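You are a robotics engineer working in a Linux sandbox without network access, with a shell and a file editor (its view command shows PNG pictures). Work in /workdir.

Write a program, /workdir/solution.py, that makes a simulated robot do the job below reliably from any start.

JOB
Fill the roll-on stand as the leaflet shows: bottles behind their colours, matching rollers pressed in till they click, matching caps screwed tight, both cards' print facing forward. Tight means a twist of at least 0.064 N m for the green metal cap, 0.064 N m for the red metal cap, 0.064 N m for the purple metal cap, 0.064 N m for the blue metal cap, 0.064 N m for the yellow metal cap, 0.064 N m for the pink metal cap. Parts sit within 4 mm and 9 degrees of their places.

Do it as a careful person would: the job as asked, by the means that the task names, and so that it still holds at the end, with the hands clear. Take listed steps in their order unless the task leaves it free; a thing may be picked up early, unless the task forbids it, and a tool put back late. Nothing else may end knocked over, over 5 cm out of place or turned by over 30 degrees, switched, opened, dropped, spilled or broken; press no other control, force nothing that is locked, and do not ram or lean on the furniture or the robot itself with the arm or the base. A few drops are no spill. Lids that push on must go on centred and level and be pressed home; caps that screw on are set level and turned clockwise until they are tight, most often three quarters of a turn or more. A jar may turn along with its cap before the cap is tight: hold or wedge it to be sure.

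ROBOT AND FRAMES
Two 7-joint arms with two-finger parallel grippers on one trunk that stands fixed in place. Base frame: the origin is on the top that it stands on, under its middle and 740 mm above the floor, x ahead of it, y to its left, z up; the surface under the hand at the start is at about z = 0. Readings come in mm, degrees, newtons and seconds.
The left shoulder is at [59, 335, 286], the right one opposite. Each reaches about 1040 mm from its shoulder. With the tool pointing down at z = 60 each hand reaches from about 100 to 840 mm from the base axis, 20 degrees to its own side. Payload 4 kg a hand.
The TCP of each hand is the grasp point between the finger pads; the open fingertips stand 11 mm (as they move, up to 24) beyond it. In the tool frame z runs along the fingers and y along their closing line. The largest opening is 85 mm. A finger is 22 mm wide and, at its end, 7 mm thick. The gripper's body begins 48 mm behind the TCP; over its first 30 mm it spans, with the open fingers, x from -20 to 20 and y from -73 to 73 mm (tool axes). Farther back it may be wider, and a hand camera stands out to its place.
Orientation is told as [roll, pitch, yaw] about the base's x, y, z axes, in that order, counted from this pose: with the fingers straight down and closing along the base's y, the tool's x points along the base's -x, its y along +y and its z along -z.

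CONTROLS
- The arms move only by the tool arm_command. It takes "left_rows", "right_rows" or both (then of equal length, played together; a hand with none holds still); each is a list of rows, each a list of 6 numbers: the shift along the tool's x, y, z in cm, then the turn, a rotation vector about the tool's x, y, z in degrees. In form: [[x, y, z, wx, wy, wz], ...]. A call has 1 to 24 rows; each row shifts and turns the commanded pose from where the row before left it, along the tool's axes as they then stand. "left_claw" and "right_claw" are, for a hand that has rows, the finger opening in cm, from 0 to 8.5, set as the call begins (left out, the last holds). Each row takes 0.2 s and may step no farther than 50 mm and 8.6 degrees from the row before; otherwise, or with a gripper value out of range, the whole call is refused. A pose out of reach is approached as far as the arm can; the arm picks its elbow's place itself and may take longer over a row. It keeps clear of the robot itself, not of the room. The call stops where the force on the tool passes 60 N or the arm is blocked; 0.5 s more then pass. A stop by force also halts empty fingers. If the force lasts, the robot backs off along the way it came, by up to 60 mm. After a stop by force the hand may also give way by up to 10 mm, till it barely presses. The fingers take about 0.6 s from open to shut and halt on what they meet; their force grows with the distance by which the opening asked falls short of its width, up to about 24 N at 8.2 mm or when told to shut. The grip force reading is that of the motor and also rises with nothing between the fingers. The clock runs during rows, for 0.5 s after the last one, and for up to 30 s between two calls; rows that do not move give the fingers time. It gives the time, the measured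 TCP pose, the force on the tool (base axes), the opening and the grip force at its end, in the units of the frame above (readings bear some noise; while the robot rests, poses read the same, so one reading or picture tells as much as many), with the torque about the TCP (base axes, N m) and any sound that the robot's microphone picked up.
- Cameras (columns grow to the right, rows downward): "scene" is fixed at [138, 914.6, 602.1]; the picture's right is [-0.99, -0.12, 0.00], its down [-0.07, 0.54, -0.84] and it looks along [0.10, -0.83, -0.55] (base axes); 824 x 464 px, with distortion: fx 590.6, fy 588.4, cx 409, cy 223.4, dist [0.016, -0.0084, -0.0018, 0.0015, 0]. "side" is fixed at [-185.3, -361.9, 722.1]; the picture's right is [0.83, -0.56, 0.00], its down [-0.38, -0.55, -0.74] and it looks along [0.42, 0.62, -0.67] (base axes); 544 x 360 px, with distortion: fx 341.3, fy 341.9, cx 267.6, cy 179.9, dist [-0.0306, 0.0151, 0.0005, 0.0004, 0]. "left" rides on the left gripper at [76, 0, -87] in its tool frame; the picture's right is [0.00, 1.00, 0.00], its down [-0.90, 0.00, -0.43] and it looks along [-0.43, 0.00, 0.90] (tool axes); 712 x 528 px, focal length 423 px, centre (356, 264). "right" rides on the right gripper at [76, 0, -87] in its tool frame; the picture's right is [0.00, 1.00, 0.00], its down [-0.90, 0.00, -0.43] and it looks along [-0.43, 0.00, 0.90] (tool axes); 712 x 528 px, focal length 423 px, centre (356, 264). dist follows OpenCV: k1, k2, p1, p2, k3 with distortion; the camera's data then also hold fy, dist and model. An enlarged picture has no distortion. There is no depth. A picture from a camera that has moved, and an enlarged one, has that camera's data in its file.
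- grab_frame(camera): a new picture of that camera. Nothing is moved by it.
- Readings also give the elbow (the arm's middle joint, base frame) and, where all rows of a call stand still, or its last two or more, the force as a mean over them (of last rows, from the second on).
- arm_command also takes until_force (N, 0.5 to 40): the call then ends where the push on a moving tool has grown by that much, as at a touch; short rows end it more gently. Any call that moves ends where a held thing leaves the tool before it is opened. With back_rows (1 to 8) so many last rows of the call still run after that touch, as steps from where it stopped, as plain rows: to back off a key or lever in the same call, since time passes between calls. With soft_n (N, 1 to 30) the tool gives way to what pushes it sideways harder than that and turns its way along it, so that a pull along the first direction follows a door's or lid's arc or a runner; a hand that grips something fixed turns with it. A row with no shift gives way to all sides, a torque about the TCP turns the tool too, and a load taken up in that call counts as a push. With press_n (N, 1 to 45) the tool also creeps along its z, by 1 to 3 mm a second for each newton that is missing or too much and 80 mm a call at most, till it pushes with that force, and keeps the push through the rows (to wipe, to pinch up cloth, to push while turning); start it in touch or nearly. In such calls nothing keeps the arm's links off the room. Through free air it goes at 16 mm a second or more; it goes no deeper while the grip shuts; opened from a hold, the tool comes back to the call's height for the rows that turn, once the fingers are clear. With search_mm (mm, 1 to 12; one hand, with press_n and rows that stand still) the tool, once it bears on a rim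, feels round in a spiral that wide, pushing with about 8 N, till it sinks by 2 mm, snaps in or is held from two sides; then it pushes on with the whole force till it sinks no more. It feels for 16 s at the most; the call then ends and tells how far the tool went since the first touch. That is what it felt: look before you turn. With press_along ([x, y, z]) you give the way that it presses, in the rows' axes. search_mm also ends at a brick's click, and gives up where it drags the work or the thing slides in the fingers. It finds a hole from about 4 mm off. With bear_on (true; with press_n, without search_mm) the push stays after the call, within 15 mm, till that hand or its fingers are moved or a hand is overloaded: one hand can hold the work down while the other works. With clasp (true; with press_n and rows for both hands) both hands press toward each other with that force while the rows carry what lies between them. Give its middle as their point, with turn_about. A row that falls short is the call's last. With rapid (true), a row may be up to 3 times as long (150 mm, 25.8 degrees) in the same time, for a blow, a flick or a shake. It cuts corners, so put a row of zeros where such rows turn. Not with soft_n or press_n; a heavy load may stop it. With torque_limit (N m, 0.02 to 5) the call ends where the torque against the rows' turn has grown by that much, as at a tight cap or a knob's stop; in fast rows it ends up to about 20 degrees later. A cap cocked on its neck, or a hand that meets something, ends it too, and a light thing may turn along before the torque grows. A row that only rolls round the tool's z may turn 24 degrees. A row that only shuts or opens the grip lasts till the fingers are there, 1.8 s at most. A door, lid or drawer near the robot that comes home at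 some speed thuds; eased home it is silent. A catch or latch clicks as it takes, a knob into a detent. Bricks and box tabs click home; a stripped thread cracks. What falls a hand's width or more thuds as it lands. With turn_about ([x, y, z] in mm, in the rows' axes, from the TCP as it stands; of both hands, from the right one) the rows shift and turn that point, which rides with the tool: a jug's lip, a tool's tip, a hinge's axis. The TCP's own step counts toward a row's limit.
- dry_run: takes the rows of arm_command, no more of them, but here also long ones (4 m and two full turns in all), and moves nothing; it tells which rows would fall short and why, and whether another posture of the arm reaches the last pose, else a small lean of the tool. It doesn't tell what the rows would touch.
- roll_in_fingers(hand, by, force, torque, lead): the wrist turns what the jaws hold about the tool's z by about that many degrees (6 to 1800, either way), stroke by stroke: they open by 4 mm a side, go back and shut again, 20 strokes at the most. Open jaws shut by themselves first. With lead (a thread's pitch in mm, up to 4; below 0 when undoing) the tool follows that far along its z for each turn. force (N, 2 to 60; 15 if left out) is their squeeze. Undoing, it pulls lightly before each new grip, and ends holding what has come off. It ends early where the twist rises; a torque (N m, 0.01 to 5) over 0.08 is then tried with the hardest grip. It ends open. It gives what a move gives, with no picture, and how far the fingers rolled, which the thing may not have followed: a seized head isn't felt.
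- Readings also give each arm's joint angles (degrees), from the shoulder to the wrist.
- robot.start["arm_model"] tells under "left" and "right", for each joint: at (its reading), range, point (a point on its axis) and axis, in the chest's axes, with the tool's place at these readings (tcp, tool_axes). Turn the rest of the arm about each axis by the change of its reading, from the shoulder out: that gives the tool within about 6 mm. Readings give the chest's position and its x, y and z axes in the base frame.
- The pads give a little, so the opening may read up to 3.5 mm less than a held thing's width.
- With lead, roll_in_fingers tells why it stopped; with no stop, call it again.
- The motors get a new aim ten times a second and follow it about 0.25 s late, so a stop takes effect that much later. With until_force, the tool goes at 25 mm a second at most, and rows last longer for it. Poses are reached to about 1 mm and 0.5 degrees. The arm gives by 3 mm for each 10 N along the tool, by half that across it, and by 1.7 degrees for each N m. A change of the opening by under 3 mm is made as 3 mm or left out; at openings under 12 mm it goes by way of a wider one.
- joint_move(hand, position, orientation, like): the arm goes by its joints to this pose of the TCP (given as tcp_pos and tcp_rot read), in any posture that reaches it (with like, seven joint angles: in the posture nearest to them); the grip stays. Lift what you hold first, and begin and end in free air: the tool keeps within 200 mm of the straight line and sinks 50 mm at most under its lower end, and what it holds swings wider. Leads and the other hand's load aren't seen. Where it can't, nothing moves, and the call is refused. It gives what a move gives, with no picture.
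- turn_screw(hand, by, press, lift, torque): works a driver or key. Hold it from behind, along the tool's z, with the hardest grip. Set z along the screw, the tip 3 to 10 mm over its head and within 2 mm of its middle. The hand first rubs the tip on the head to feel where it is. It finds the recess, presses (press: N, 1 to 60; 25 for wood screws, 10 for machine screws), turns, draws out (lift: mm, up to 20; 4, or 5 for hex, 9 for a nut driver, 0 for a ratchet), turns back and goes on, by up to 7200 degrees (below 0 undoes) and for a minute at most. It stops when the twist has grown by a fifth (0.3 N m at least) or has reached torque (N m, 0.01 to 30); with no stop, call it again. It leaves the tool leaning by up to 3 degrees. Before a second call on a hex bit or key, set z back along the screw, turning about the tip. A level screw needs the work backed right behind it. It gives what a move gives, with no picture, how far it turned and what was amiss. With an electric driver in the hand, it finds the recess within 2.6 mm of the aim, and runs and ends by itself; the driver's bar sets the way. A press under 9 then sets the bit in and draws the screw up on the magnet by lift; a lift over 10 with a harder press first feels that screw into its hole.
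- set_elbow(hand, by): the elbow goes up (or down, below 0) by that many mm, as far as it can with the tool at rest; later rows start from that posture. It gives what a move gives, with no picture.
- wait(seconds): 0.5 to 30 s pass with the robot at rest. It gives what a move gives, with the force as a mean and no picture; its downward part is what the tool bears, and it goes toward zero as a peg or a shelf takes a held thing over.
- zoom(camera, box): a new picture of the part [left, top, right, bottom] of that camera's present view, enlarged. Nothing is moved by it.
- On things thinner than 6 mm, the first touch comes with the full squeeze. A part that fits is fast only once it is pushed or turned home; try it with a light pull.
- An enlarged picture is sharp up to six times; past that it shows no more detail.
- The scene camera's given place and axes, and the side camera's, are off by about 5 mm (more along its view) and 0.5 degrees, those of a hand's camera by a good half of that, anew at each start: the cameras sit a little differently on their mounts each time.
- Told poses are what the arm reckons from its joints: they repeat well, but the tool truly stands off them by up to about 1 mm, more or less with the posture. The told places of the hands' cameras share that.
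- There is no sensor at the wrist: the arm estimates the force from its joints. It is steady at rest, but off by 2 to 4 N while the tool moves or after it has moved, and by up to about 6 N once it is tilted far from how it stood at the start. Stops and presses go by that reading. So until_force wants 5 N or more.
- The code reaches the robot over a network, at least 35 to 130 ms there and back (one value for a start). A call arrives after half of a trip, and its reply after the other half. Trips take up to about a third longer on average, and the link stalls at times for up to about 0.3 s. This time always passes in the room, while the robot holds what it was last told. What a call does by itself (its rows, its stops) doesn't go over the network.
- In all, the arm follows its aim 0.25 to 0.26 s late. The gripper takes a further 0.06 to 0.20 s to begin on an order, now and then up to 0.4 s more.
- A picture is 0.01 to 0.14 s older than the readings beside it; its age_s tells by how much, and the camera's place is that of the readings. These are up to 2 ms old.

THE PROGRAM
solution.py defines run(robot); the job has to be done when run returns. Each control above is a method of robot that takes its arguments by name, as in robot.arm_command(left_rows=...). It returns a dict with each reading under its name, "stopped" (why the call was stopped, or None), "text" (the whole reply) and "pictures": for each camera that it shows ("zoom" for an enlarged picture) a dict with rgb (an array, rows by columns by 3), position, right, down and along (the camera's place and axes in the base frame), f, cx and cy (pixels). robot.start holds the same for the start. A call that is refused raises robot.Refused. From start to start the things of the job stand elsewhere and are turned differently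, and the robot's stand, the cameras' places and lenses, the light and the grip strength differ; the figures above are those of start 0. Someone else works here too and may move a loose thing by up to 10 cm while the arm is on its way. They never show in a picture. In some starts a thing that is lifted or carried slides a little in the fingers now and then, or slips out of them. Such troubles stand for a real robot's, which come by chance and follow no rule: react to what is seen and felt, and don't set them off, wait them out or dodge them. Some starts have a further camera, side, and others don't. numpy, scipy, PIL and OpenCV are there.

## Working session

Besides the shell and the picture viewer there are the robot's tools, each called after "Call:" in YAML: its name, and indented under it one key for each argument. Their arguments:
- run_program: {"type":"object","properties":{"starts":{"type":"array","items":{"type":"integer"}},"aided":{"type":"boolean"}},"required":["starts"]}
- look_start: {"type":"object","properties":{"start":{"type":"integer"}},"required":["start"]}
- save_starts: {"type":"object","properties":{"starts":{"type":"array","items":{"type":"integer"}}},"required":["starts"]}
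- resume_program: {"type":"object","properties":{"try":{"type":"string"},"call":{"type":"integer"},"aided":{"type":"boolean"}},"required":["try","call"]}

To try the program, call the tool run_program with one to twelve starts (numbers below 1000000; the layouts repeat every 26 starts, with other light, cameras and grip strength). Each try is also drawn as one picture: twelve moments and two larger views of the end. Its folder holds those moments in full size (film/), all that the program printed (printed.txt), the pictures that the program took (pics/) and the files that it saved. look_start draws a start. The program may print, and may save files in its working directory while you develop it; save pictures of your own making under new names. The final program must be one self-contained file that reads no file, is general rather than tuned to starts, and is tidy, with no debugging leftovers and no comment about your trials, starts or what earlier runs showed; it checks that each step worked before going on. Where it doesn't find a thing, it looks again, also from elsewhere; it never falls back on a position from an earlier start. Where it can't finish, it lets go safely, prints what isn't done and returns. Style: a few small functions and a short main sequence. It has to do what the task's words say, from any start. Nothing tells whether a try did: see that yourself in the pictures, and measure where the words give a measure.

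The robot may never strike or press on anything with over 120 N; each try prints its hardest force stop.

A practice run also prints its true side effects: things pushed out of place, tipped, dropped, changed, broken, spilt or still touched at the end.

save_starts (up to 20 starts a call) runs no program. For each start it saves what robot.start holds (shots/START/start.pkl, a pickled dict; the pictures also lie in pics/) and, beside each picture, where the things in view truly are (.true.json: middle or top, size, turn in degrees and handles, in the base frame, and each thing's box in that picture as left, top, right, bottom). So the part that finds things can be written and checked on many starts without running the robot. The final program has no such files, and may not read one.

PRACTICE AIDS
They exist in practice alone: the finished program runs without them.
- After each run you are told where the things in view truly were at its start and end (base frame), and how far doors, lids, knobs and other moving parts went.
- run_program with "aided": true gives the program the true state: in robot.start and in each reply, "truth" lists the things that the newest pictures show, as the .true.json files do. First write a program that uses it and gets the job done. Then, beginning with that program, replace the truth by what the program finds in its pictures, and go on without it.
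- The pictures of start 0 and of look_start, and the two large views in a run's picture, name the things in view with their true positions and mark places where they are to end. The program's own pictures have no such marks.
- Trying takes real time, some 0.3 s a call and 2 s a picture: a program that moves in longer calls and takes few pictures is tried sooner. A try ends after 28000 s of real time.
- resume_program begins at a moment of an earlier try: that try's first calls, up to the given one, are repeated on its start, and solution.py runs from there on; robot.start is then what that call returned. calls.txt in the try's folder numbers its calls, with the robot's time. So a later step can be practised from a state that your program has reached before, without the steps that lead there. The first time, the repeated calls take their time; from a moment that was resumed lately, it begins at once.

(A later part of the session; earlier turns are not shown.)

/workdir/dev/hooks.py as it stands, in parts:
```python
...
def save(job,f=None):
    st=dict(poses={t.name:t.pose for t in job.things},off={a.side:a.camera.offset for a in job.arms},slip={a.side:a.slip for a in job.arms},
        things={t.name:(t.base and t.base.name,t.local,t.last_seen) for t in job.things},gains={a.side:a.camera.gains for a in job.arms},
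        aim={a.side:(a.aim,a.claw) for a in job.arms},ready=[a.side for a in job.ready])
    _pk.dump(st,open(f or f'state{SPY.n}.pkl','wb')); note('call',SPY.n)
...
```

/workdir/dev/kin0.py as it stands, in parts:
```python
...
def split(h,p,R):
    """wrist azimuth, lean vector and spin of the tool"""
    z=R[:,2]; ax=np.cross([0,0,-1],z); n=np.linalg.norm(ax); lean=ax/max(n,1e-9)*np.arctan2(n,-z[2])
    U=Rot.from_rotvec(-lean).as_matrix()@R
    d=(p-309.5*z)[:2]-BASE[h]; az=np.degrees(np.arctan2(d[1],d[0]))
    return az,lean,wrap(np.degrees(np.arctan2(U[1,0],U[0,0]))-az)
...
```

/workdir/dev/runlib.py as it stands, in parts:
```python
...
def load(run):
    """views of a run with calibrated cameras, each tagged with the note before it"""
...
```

View /tmp/end044.png

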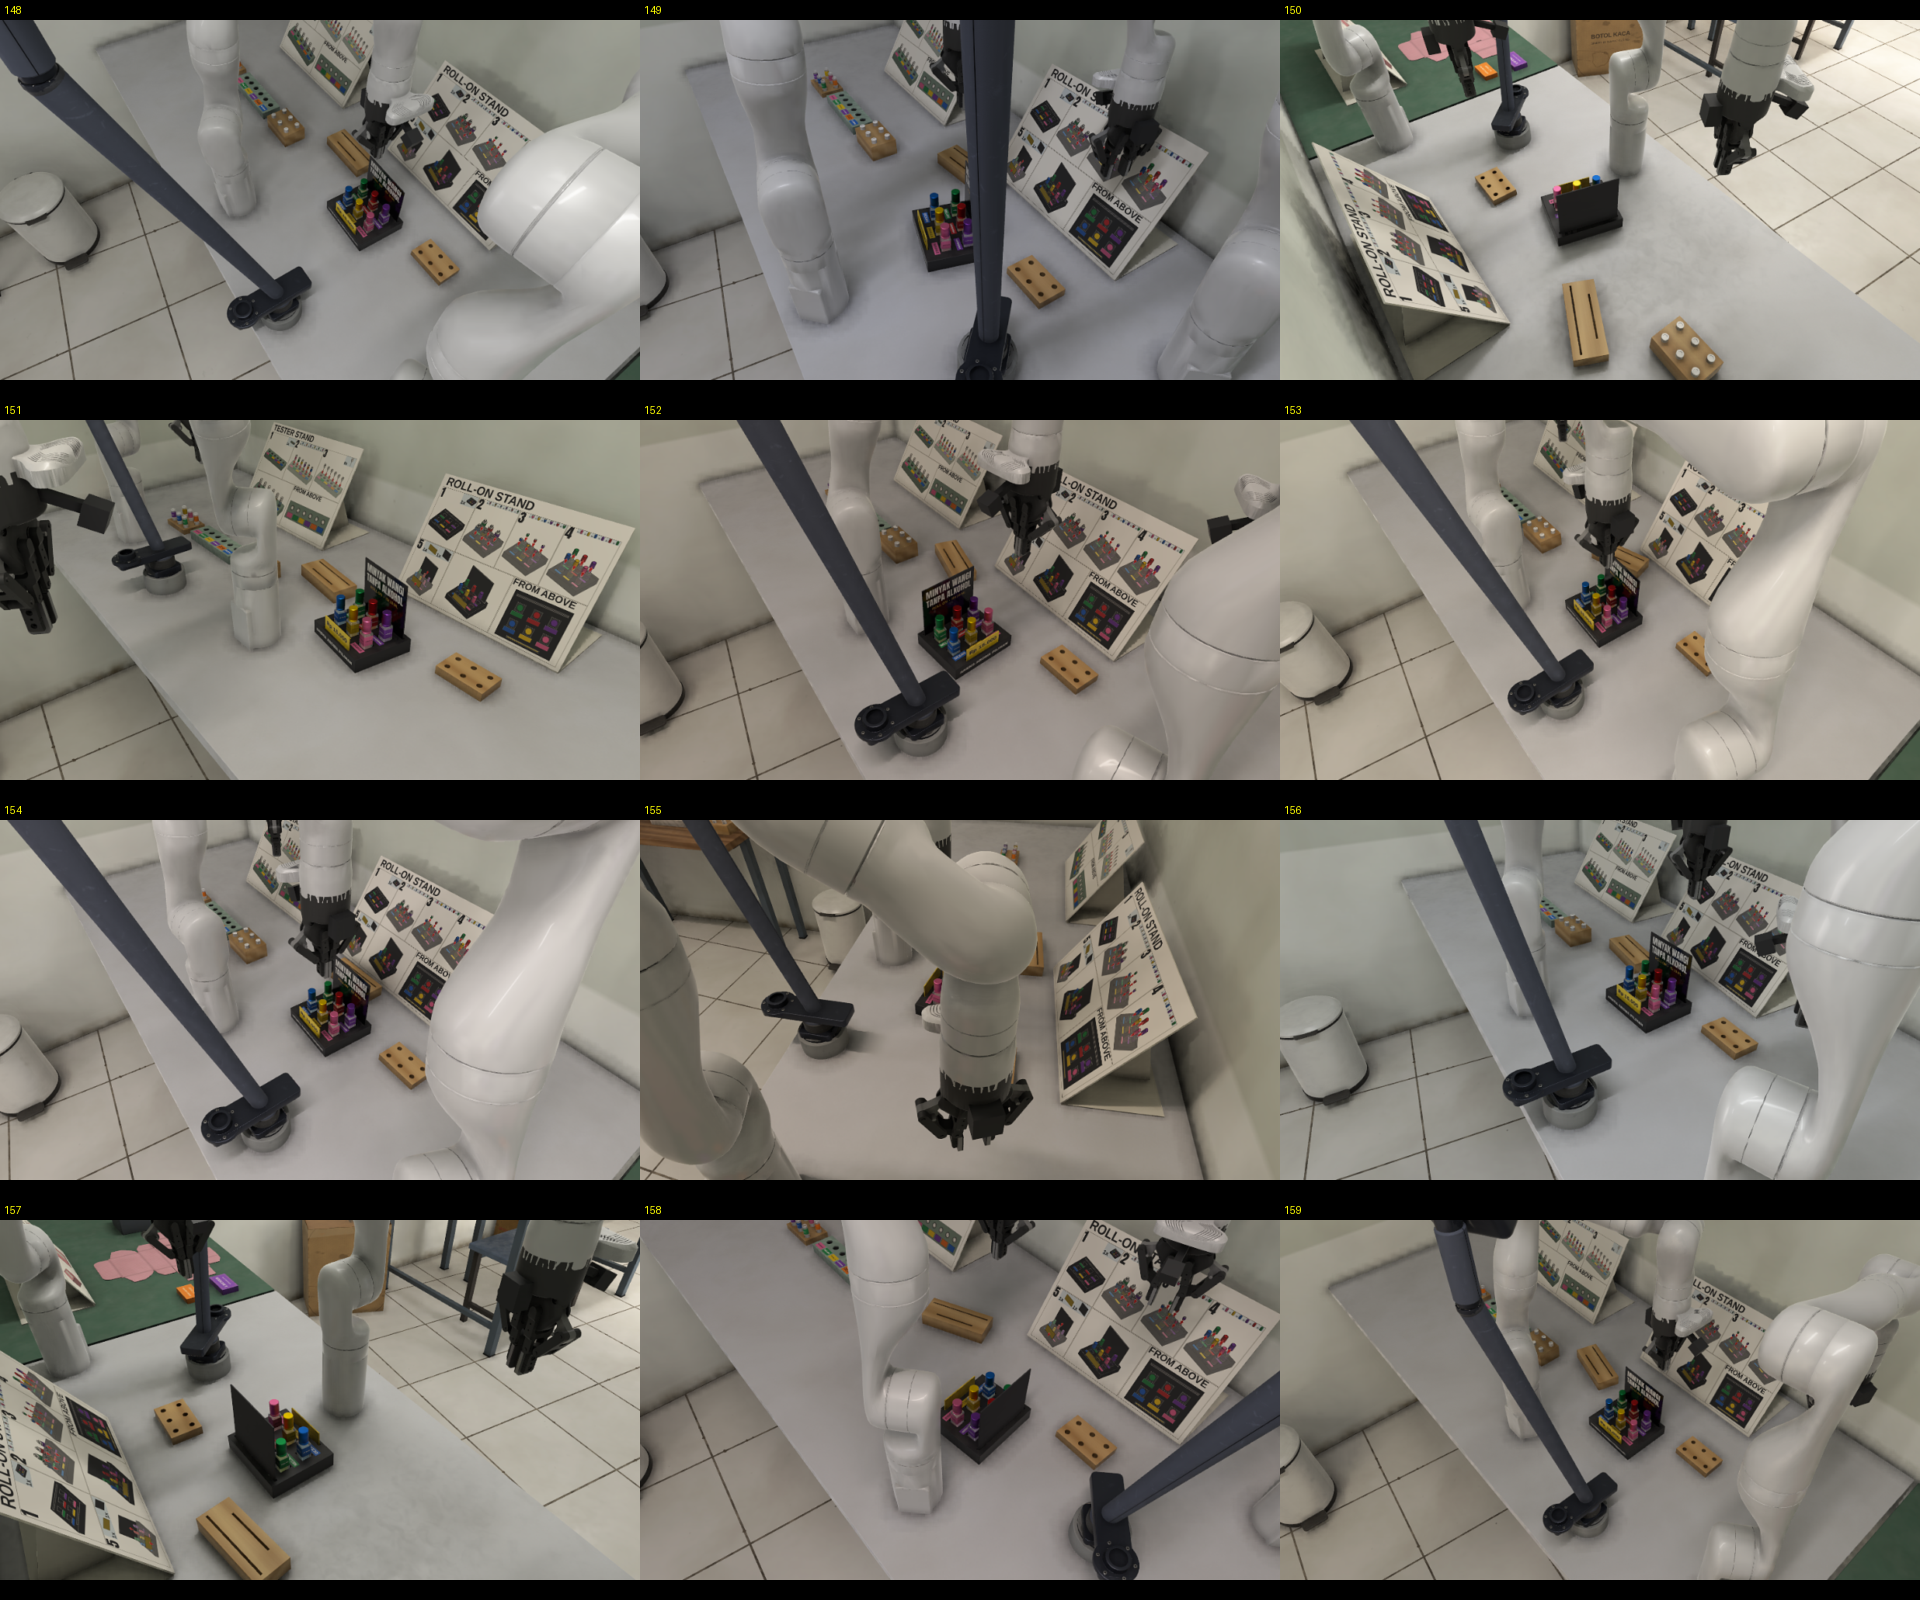

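View /tmp/last044.png

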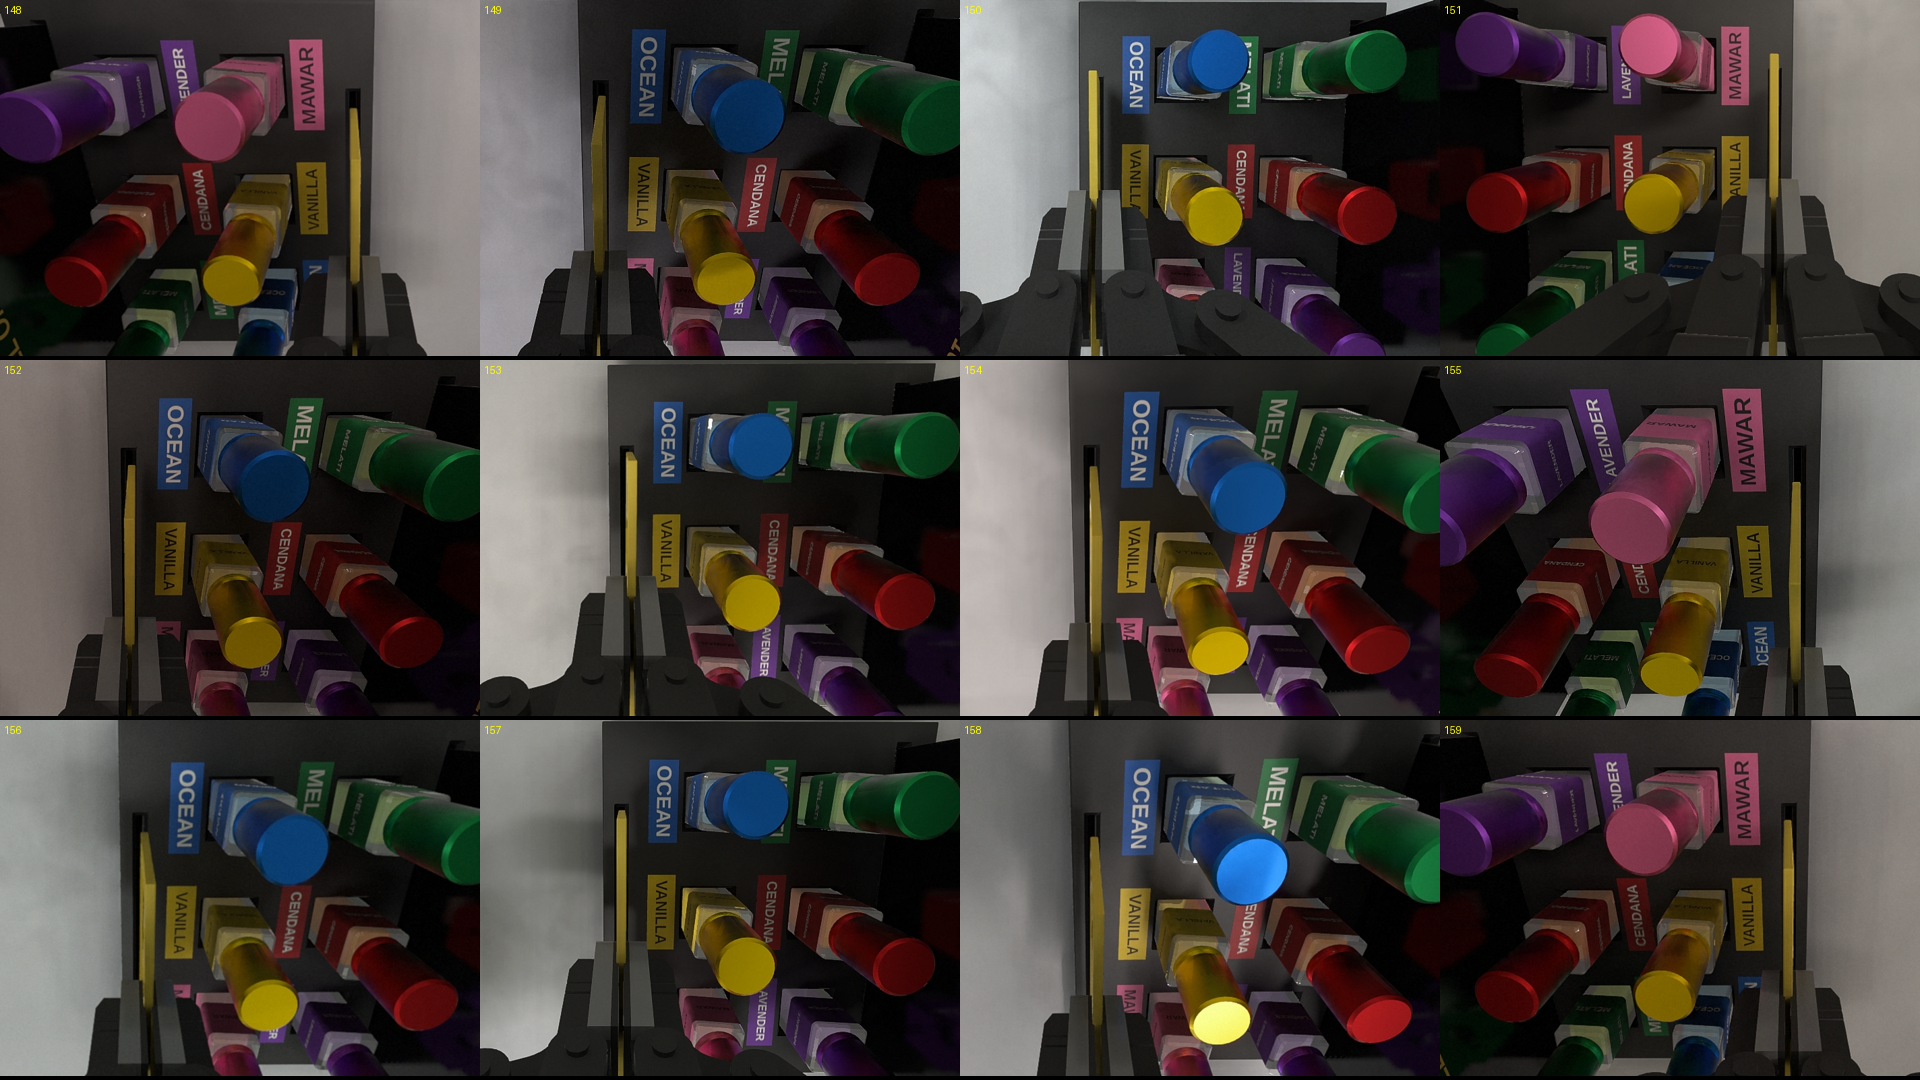

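```bash
cd /workdir; sed -n 1042,1289p solution.py; cat runs/044_start157/pics/$(ls runs/044_start157/pics | grep zoom.json | sort -n | sed -n 40p); ls runs/044_start157/pics | sed 's/^[0-9]*_//' | sort | uniq -c
```

```text
class Handler(Scene):
    """Takes things up and sets them down."""

    def hover(self, arm, hand, opening):
        """The pose from which the hand comes straight down to a pose: a lower one under a part of the robot."""
        return above(hand, HOVER if self.clearance(arm, above(hand, HOVER), opening, self.fixed) > 5 else 20)

    def room_at(self, arm, hand, opening, solids):
        """The least clearance while the hand comes straight down to a pose."""
        room = self.clearance(arm, hand, opening, solids)
        higher = (above(hand, 20), self.hover(arm, hand, opening)) if room > -2 else ()
        return min([room] + [self.clearance(arm, pose, opening, solids) for pose in higher])

    def cost_at(self, arm, hand, opening, solids):
        """How awkward it is to work at a pose; infinite if it can't be."""
        if arm.elbow_for(hand) is None:
            return np.inf
        _, radius, _, *lean, spin = arm.posture(hand)
        spin = max(abs(spin), abs(arm.twist(hand)))
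        room = self.room_at(arm, hand, opening, solids) if spin < 163 else 0
        return 60 / room + max(spin - 120, 0) / 2 + max(radius - 620, 0) / 5 + norm(lean) / 6 if room > 1.5 else np.inf

    def stances(self, arm, thing, grip, poses, spare):
        """The ways to hold the thing by a grip at one of the poses: cost, hand pose and that pose."""
        on_top = len(poses) == 1 and poses[0][2, 3] > 70 and thing in self.parts
        solids = self.solids(*self.stack(thing)) if on_top else self.solids(thing)
        grips = np.array([turn(z=360 * i / thing.kind.turns) @ grip for i in range(thing.kind.turns)])
        found = [(self.cost_at(arm, hand, thing.kind.opening(grip) + spare, solids), hand, pose)
                 for pose in poses for hand in pose @ grips if abs(hand[2, 1]) < 0.2 and hand[2, 2] < -0.5]
        return [(cost + self.remoteness(thing, pose[:3, 3]) / 25, hand, pose) for cost, hand, pose in found if cost < np.inf]

    def plans(self, thing, picks, goals):
        """The best ways to take the thing by one of the picks and bring it to a goal, then a sample of the rest."""
        plans = []
        for arm, grip, stances in picks:
            now, puts = arm.posture(), self.stances(arm, thing, grip, goals, 9)
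            stances, puts = ([(cost, hand, arm.posture(hand)) for cost, hand, _ in found] for found in (stances, puts))
            off_centre = 2 * max(abs(grip[0, 3]) - 8, 0)
            ways = [(a + b + off_centre + (arm.effort(now, first) + arm.effort(first, second)) / 3, arm, pick, put)
                    for (a, pick, first), (b, put, second) in product(stances, puts)]
            plans += sorted(ways, key=cost_of)[:40:13]
        plans.sort(key=cost_of)
        return plans[:12] + plans[12::len(plans) // 16 + 1]

    def remoteness(self, thing, spot):
        return norm(spot - thing.last_seen) + norm(spot - self.stand.last_seen)

    def free_places(self, thing, tried=()):
        """Poses for the thing on the open table, most of them near the stand, away from the spots tried."""
        spots, solids = apply(self.leaflet.pose, grid(range(-420, 481, 40), range(-480, -40, 40), (10,))), self.solids(thing)
        spots = [s for s in spots if gap(balls([s], 0), solids) > 42 and gap(balls([s], 0), ROBOT) > 110
                 and all(norm((s - t)[:2]) > 50 for t in tried)]
        spots.sort(key=lambda spot: self.remoteness(thing, spot))
        spots = spots[:54:2] + spots[54::10]
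        return [place(x, y, height, yaw, pitch) for height, pitch in thing.kind.rests
                for x, y, _ in spots[::1 if pitch else 2] for yaw in range(0, 360 if pitch else 360 // thing.kind.turns, 45)]

    def handy_places(self, thing, poses):
        """Those of the poses from which the thing is easily brought to its seat, some for each arm."""
        places, by_rest = [], [list(some) for _, some in groupby(poses, lambda pose: pose[2, 2] > 0.5)]
        for arm, some in product(self.ready, by_rest):
            options = []
            for grip in thing.kind.grips:
                puts = self.stances(arm, thing, grip, [self.seat(thing)], 9)
                picks = self.stances(arm, thing, grip, some, 14) if puts else []
                options += [(cost + min(map(cost_of, puts)), pose) for cost, _, pose in picks]
            places += list({id(pose): pose for _, pose in sorted(options, key=cost_of)}.values())[:2 + len(some) // 20]
        return places

    def goals(self, thing, skew, tried):
        """Where to bring the thing: to its seat, else to a handy place, else to any free one."""
        if not skew:
            yield [self.seat(thing)]
        free = self.free_places(thing, tried)
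        yield self.handy_places(thing, free)
        yield free[::3]

    def seat(self, thing):
        return above(self.stand.pose @ thing.seat, thing.kind.drop)

    def approach(self, thing, tried, passed_over):
        """Brings a hand over the thing such that it can go on to a goal, passing over so many of the best plans.

        Gives the arm, its grip, the skew and the goals, or None.
        """
        for spare, skew in LEEWAYS if thing in self.parts else CARD_LEEWAYS:
            pose = swung(thing.pose, skew)
            picks = [(arm, grip, stances) for arm, grip in product(self.ready, thing.kind.grips)
                     if (stances := self.stances(arm, thing, grip, [pose], spare))]
            for goals in self.goals(thing, skew, tried) if picks else ():
                for _, arm, pick, put in self.plans(thing, picks, goals)[passed_over:]:
                    grip = inv(pose) @ pick
                    width = thing.kind.opening(grip)
                    hover = self.hover(arm, pick, width + spare)
                    onward = self.route(arm, above(put, HOVER), width, self.solids(thing), thing.solid(inv(grip)), hover)
                    if onward and self.travel(arm, hover, width + spare, [pick, hover] + onward + [put]):
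                        return arm, grip, skew, goals
        return None

    def take(self, thing, arm, grip, skew, sure):
        """Grips the thing from where the hand hovers and lifts it. Unless its place is sure, it has to show there."""
        planned, wide, arm.width = thing.pose, arm.claw, thing.kind.opening(grip)
        if not (self.check(arm, thing.base or thing) or sure) or norm(rotation_vector(inv(planned) @ thing.pose)) > 25:
            return False
        pick = swung(thing.pose, skew) @ grip
        hover = self.hover(arm, pick, wide)
        if self.room_at(arm, pick, wide, self.solids(thing)) < -1.5:
            return False
        if arm.move([hover, above(pick, 12)], until_force=10) and arm.move([pick], until_force=10):
            arm.settle(pick)
            error = inv(arm.pose) @ pick
            arm.grip(0)
            if arm.holds():
                arm.held = shift(error[0, 3], 0, error[2, 3]) @ turn(y=rotation_vector(error)[1]) @ inv(grip)
                arm.load = thing.solid(arm.held)
                thing.put(None)
            else:
                arm.grip(wide)
        arm.move([hover])
        return thing.pose is None

    def sits_well(self, arm, thing):
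        """Takes note of how far a part has slid down in the fingers; False if it may have tipped in them, too."""
        meant = arm.pose @ arm.held
        pose, (share,) = refit(thing, meant, [arm.picture(apply(meant, thing.kind.pieces), 18)], (0.3, 0.3, 3, 1))
        slid = meant[2, 3] - pose[2, 3] if share > 0.4 else 0
        if slid > 1.5:
            arm.held = arm.held @ shift(z=-slid)
        return slid < (10 if arm.pose[2, 2] < -0.99 else 5)

    def bring(self, arm, thing, goals):
        """Carries the thing high over one of the goals; gives that and the turn that it has there."""
        now = arm.posture()
        options = [(cost + arm.effort(now, arm.posture(hand)) / 3, hand, goal)
                   for cost, hand, goal in self.stances(arm, thing, inv(arm.held), goals, 7)]
        heights = (100, 70, HOVER, 34) if thing.kind.depth > 20 else (thing.kind.depth + 18, HOVER, thing.kind.depth + 10)
        for (_, hand, goal), height in product(sorted(options, key=cost_of)[:8], heights):
            if arm.holds() and self.travel(arm, above(hand, height), then=[hand]):
                return goal, inv(goal) @ hand @ arm.held
        return None, None

    def lower(self, arm, hand, depth, beyond=9):
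        """Feels its way down the last stretch to a pose and beyond; gives how far above it the hand is held up."""
        arm.move([above(hand, depth + 4)], until_force=10)
        arm.settle(above(hand, depth + 4))
        free = arm.pose[2, 3] - arm.aim[2, 3]
        for height in np.r_[depth - 0.5:depth - 5:-2, depth - 7.5:0:-3.5, -0.5:-beyond:-2]:
            if height < arm.aim[2, 3] - hand[2, 3] - 0.9:
                if not arm.play([above(hand, height)]) or arm.pose[2, 3] - arm.aim[2, 3] - free > 1.7:
                    break
        return arm.pose[2, 3] - hand[2, 3]

    def let_go(self, arm):
        arm.load = NO_BALLS
        arm.play([above(arm.aim, arm.pose[2, 3] - arm.aim[2, 3])], arm.width + 9, rest=2)
        arm.move([self.hover(arm, arm.aim, arm.claw)])

    def line_up(self, arm, thing):
        """Brings the thing just over its seat, wherever the stand now is; gives the hand's pose for the seat, or None."""
        for _ in range(3):
            goal, turned = self.bring(arm, thing, [self.seat(thing)])
            if goal is None:
                break
            if self.check_stand(arm):
                arm.move([above(self.seat(thing) @ turned @ inv(arm.held), thing.kind.depth + 14)], until_force=10)
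                good = arm.holds() and (thing in self.cards or self.sits_well(arm, thing))
                self.check_stand(arm)
                return self.seat(thing) @ turned @ inv(arm.held) if good else None
            if not self.look_for(self.stand):
                break
        return None

    def insert(self, arm, thing, hand):
        """Lowers the thing into its seat, feeling round for the opening if need be; False if it doesn't go in."""
        along, depth = np.cross(hand[:3, 1], UP), thing.kind.depth
        home, beyond = 10 if depth > 20 else 3, 1 if thing.kind.drop else 9
        for x, y in HOPS:
            height = self.lower(arm, shift(*x * along + y * hand[:3, 1]) @ hand, depth, beyond)
            if not arm.holds():
                return False
            if height < home:
                return True
            home = max(home, height - depth + 1.5)
            arm.move([above(arm.aim, max(height, depth) + 4 + hand[2, 3] - arm.aim[2, 3])])
        return False

    def push_home(self, arm, card):
        """Follows a card down its slot with the shut fingertips; whether its edge is felt where it belongs."""
        hover = arm.aim
        card.put(self.stand.pose @ card.seat, self.stand)
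        touch = above(hover, card.points()[..., 2].max() + 11 * abs(hover[2, 0]) - hover[2, 3])
        arm.grip(0)
        height = self.lower(arm, touch, 7)
        arm.move([hover])
        return abs(height) < 3.5

    def set_down(self, arm, thing, wished):
        """Puts what the hand holds at one of the poses wished or at a free one, or takes note that it is lost."""
        thing.last_seen = arm.pose[:3, 3]
        for goals in (wished, self.free_places(thing)):
            goal, turned = self.bring(arm, thing, [above(pose, 3) for pose in goals])
            if goal is not None:
                hand = above(goal, -3) @ turned @ inv(arm.held)
                if thing not in self.cards:
                    self.lower(arm, hand, 3)
                    thing.put(above(goal, -3))
                elif self.insert(arm, thing, hand):
                    thing.put(above(goal, -3), self.holder)
                break
        if thing.pose is None and arm.holds():
            arm.move([above(arm.pose, -arm.pose[2, 3])], until_force=6)
        self.let_go(arm)

    def deliver(self, thing):
        """Brings a thing to its seat, by way of a better place on the table if need be."""
        tried, missed = [], []
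        for _ in range(8):
            if self.stand.pose is None or not self.inspect(thing):
                return False
            if thing.base is self.stand:
                return True
            if not (plan := self.approach(thing, tried[1:], len(missed[1:]))):
                return False
            (arm, grip, skew, goals), home = plan, thing.pose
            if not self.take(thing, arm, grip, skew, sure=any(norm(home[:3, 3] - spot) < 3 for spot in missed)):
                missed.append(home[:3, 3])
                continue
            missed.clear()
            if not np.allclose(goals[0], self.seat(thing)):
                tried.append(home[:3, 3])
                self.set_down(arm, thing, goals)
            elif (hand := self.line_up(arm, thing)) is None or not self.insert(arm, thing, hand):
                self.set_down(arm, thing, [home] + self.free_places(thing))
            else:
                thing.put(self.seat(thing), self.stand)
                self.let_go(arm)
                if thing.kind is HEADER or (self.push_home if thing.kind is PRICE else self.in_seat)(arm, thing):
                    return True
                thing.put(None)
        return False


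# ---------------------------------------------------------------- pressing and screwing

THREAD, TWIST = 720.0, 0.075  # how far a cap turns to its seat, and the twist (N m) that counts as tight
ROUND_CAP = 28.0  # the opening at which the fingers pass round a cap


{"position": [253.5, 572.6, 237.0], "right": [0.9398, -0.3417, -0.0047], "down": [-0.3066, -0.8492, 0.4299], "along": [-0.1509, -0.4025, -0.9029], "f": 1206.7, "cx": -259.0, "cy": 274.0, "age_s": 0.026}      1 left.json
      1 left.png
      1 right.json
      1 right.png
      1 scene.json
      1 scene.png
      1 side.json
      1 side.png
    273 zoom.json
    273 zoom.png
```

```bash
cd /workdir; cat > /tmp/count.py <<'E'
import glob, json, numpy as np
from PIL import Image, ImageDraw
rows=[]
for d in sorted(glob.glob('runs/04[34]_start*')):
    fs=sorted(glob.glob(d+'/pics/*_zoom.json'),key=lambda p:int(p.split('/')[-1].split('_')[0]))
    js=[json.load(open(f)) for f in fs]
    held=[]
    for i in range(1,len(js)-1):
        a,b,p=js[i],js[i+1],js[i-1]
        same=lambda u,v: np.linalg.norm(np.subtract(u['position'],v['position']))<0.6
        if same(a,b) and not same(p,a) and not (i+2<len(js) and same(b,js[i+2]) and abs(js[i+2]['f']-b['f'])<1) and a['f']>1.02*b['f'] and a['position'][2]<260:
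            held.append(fs[i][:-4]+'png')
    print(d[-3:],len(held),end='; ')
    rows.append((d[-3:],held))
n=max(len(h) for _,h in rows); S=80
W=Image.new('RGB',(min(n,24)*S,len(rows)*62))
for r,(k,h) in enumerate(rows):
    for c,f in enumerate(h[:24]):
        im=Image.open(f).convert('RGB'); im.thumbnail((S,60)); W.paste(im,(c*S,r*62))
    ImageDraw.Draw(W).text((2,r*62),k,fill='red')
W.save('/tmp/held.png')
E
timeout 200 python3 /tmp/count.py
```

```text
136 18; 137 18; 138 18; 139 19; 140 18; 141 19; 142 18; 143 18; 144 19; 145 18; 146 18; 147 17; 148 18; 149 18; 150 18; 151 17; 152 18; 153 18; 154 18; 155 17; 156 18; 157 17; 158 18; 159 18; 
```

View /tmp/held.png

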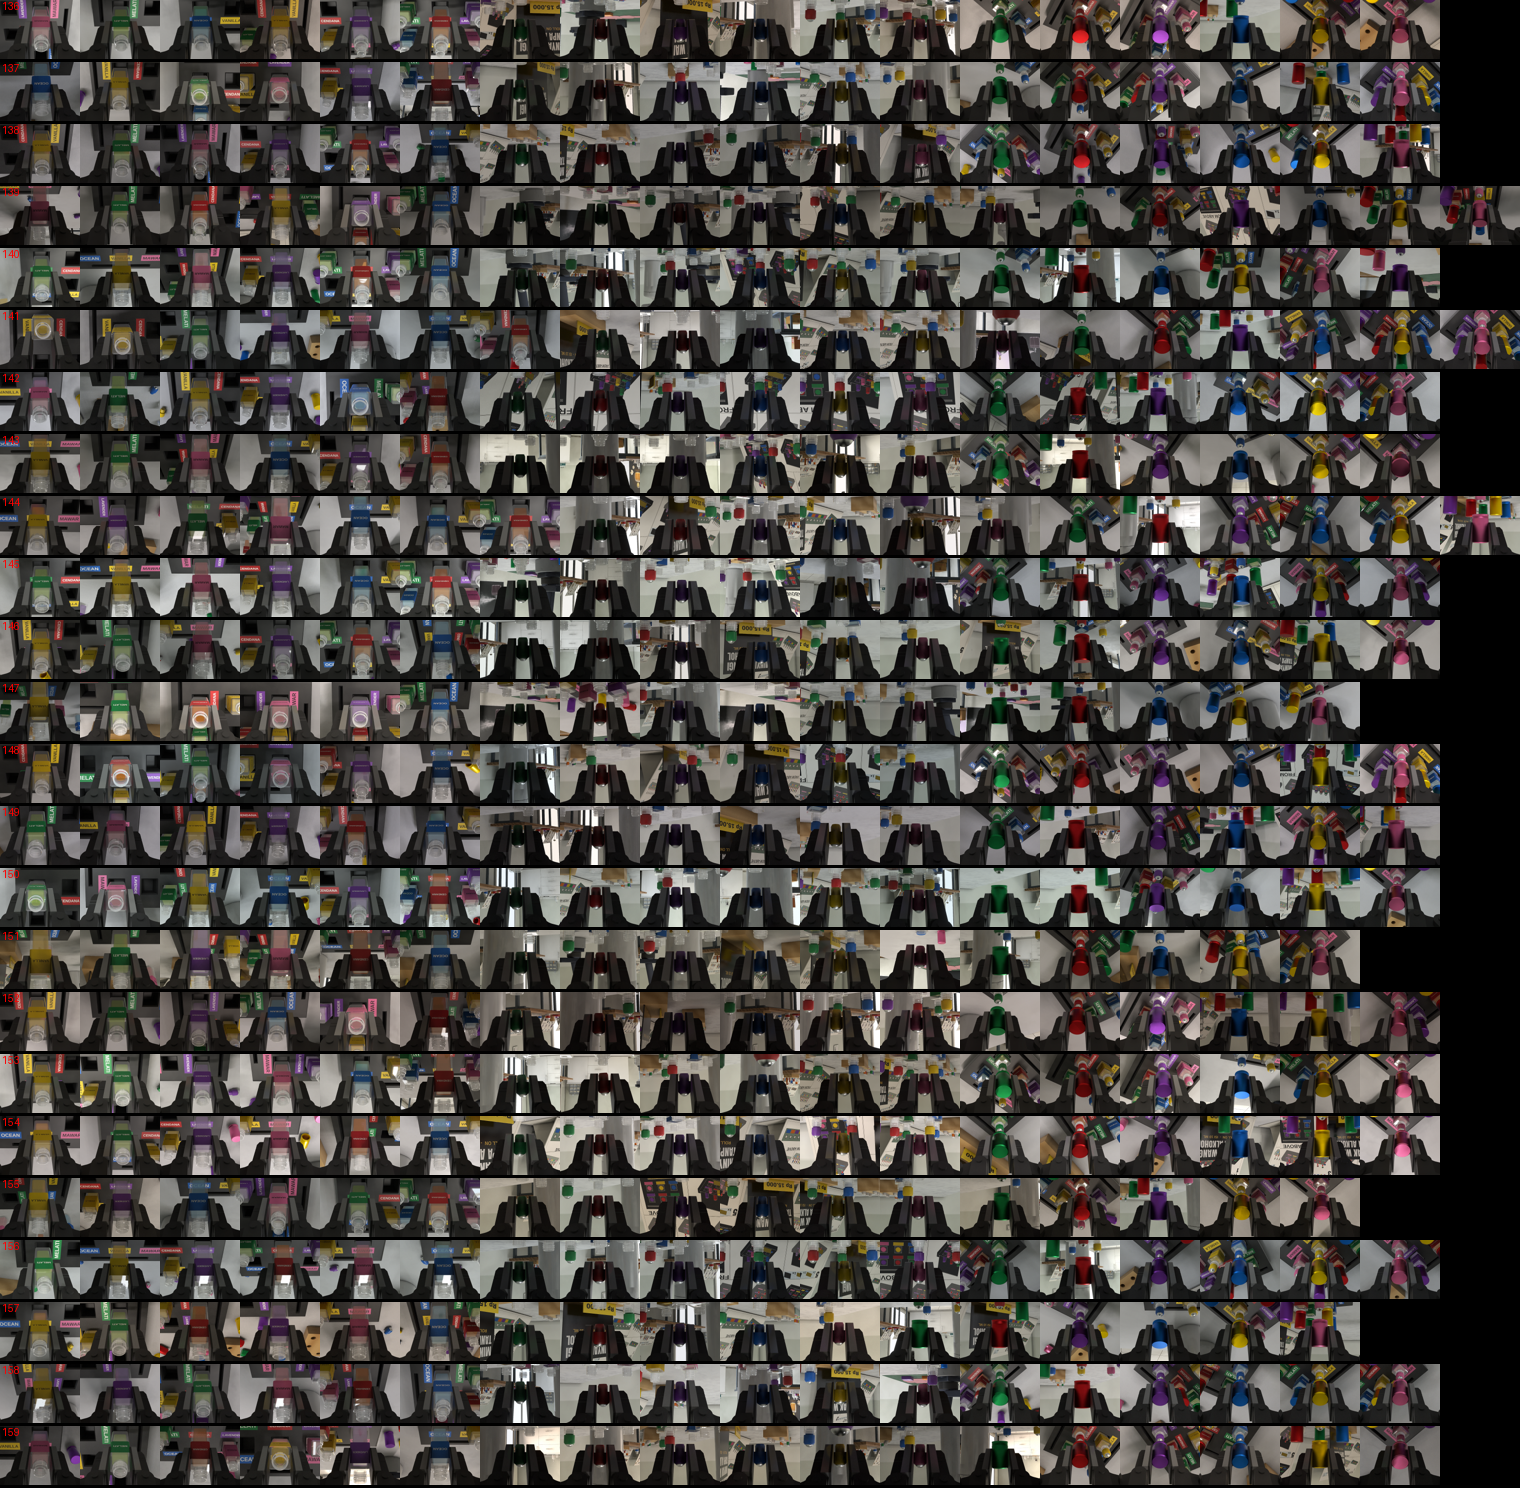

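```bash
cd /workdir; cat > /tmp/count2.py <<'E'
import glob, json, numpy as np
from PIL import Image, ImageDraw
want={'147':13,'151':13,'155':14,'157':10}
W=Image.new('RGB',(12*160,5*125+300))
for r,(k,idx) in enumerate(want.items()):
    d=glob.glob(f'runs/04[34]_start{k}')[0]
    fs=sorted(glob.glob(d+'/pics/*_zoom.json'),key=lambda p:int(p.split('/')[-1].split('_')[0]))
    js=[json.load(open(f)) for f in fs]
    held=[]
    same=lambda u,v: np.linalg.norm(np.subtract(u['position'],v['position']))<0.6
    for i in range(1,len(js)-1):
        a,b,p=js[i],js[i+1],js[i-1]
        if same(a,b) and not same(p,a) and not (i+2<len(js) and same(b,js[i+2]) and abs(js[i+2]['f']-b['f'])<1) and a['f']>1.02*b['f'] and a['position'][2]<260:
            held.append(i)
    span=list(range(held[idx]+2,held[idx+1]))
    print(k,len(span))
    for c,i in enumerate(span[:12]):
        im=Image.open(fs[i][:-4]+'png').convert('RGB'); im.thumbnail((160,120)); W.paste(im,(c*160,r*125))
        ImageDraw.Draw(W).text((c*160+2,r*125),k+' '+fs[i].split('/')[-1][:-10],fill='red')
d='runs/044_start155'
fs=sorted(glob.glob(d+'/pics/*_zoom.png'),key=lambda p:int(p.split('/')[-1].split('_')[0]))
for c,f in enumerate(fs[-7:-3]):
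    im=Image.open(f).convert('RGB'); im.thumbnail((480,400)); W.paste(im,(c*480,510))
W.save('/tmp/held2.png')
E
timeout 200 python3 /tmp/count2.py
```

```text
147 10
151 12
155 10
157 12
```

View /tmp/held2.png

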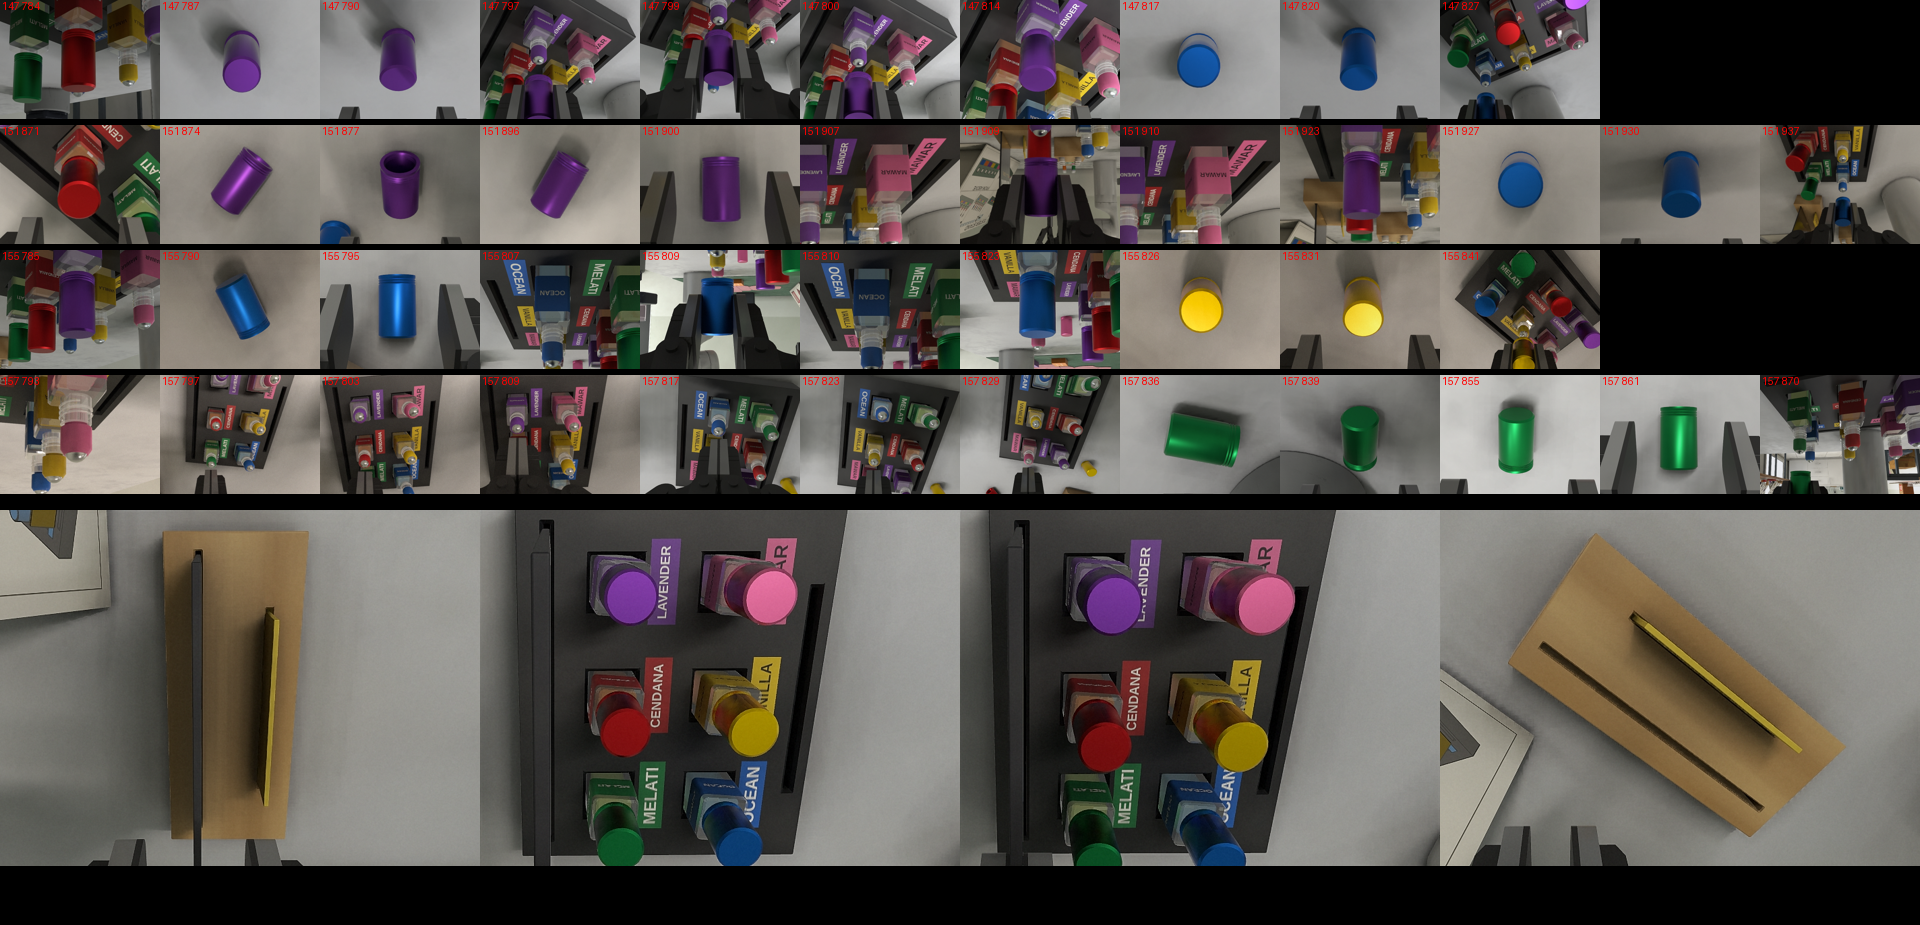

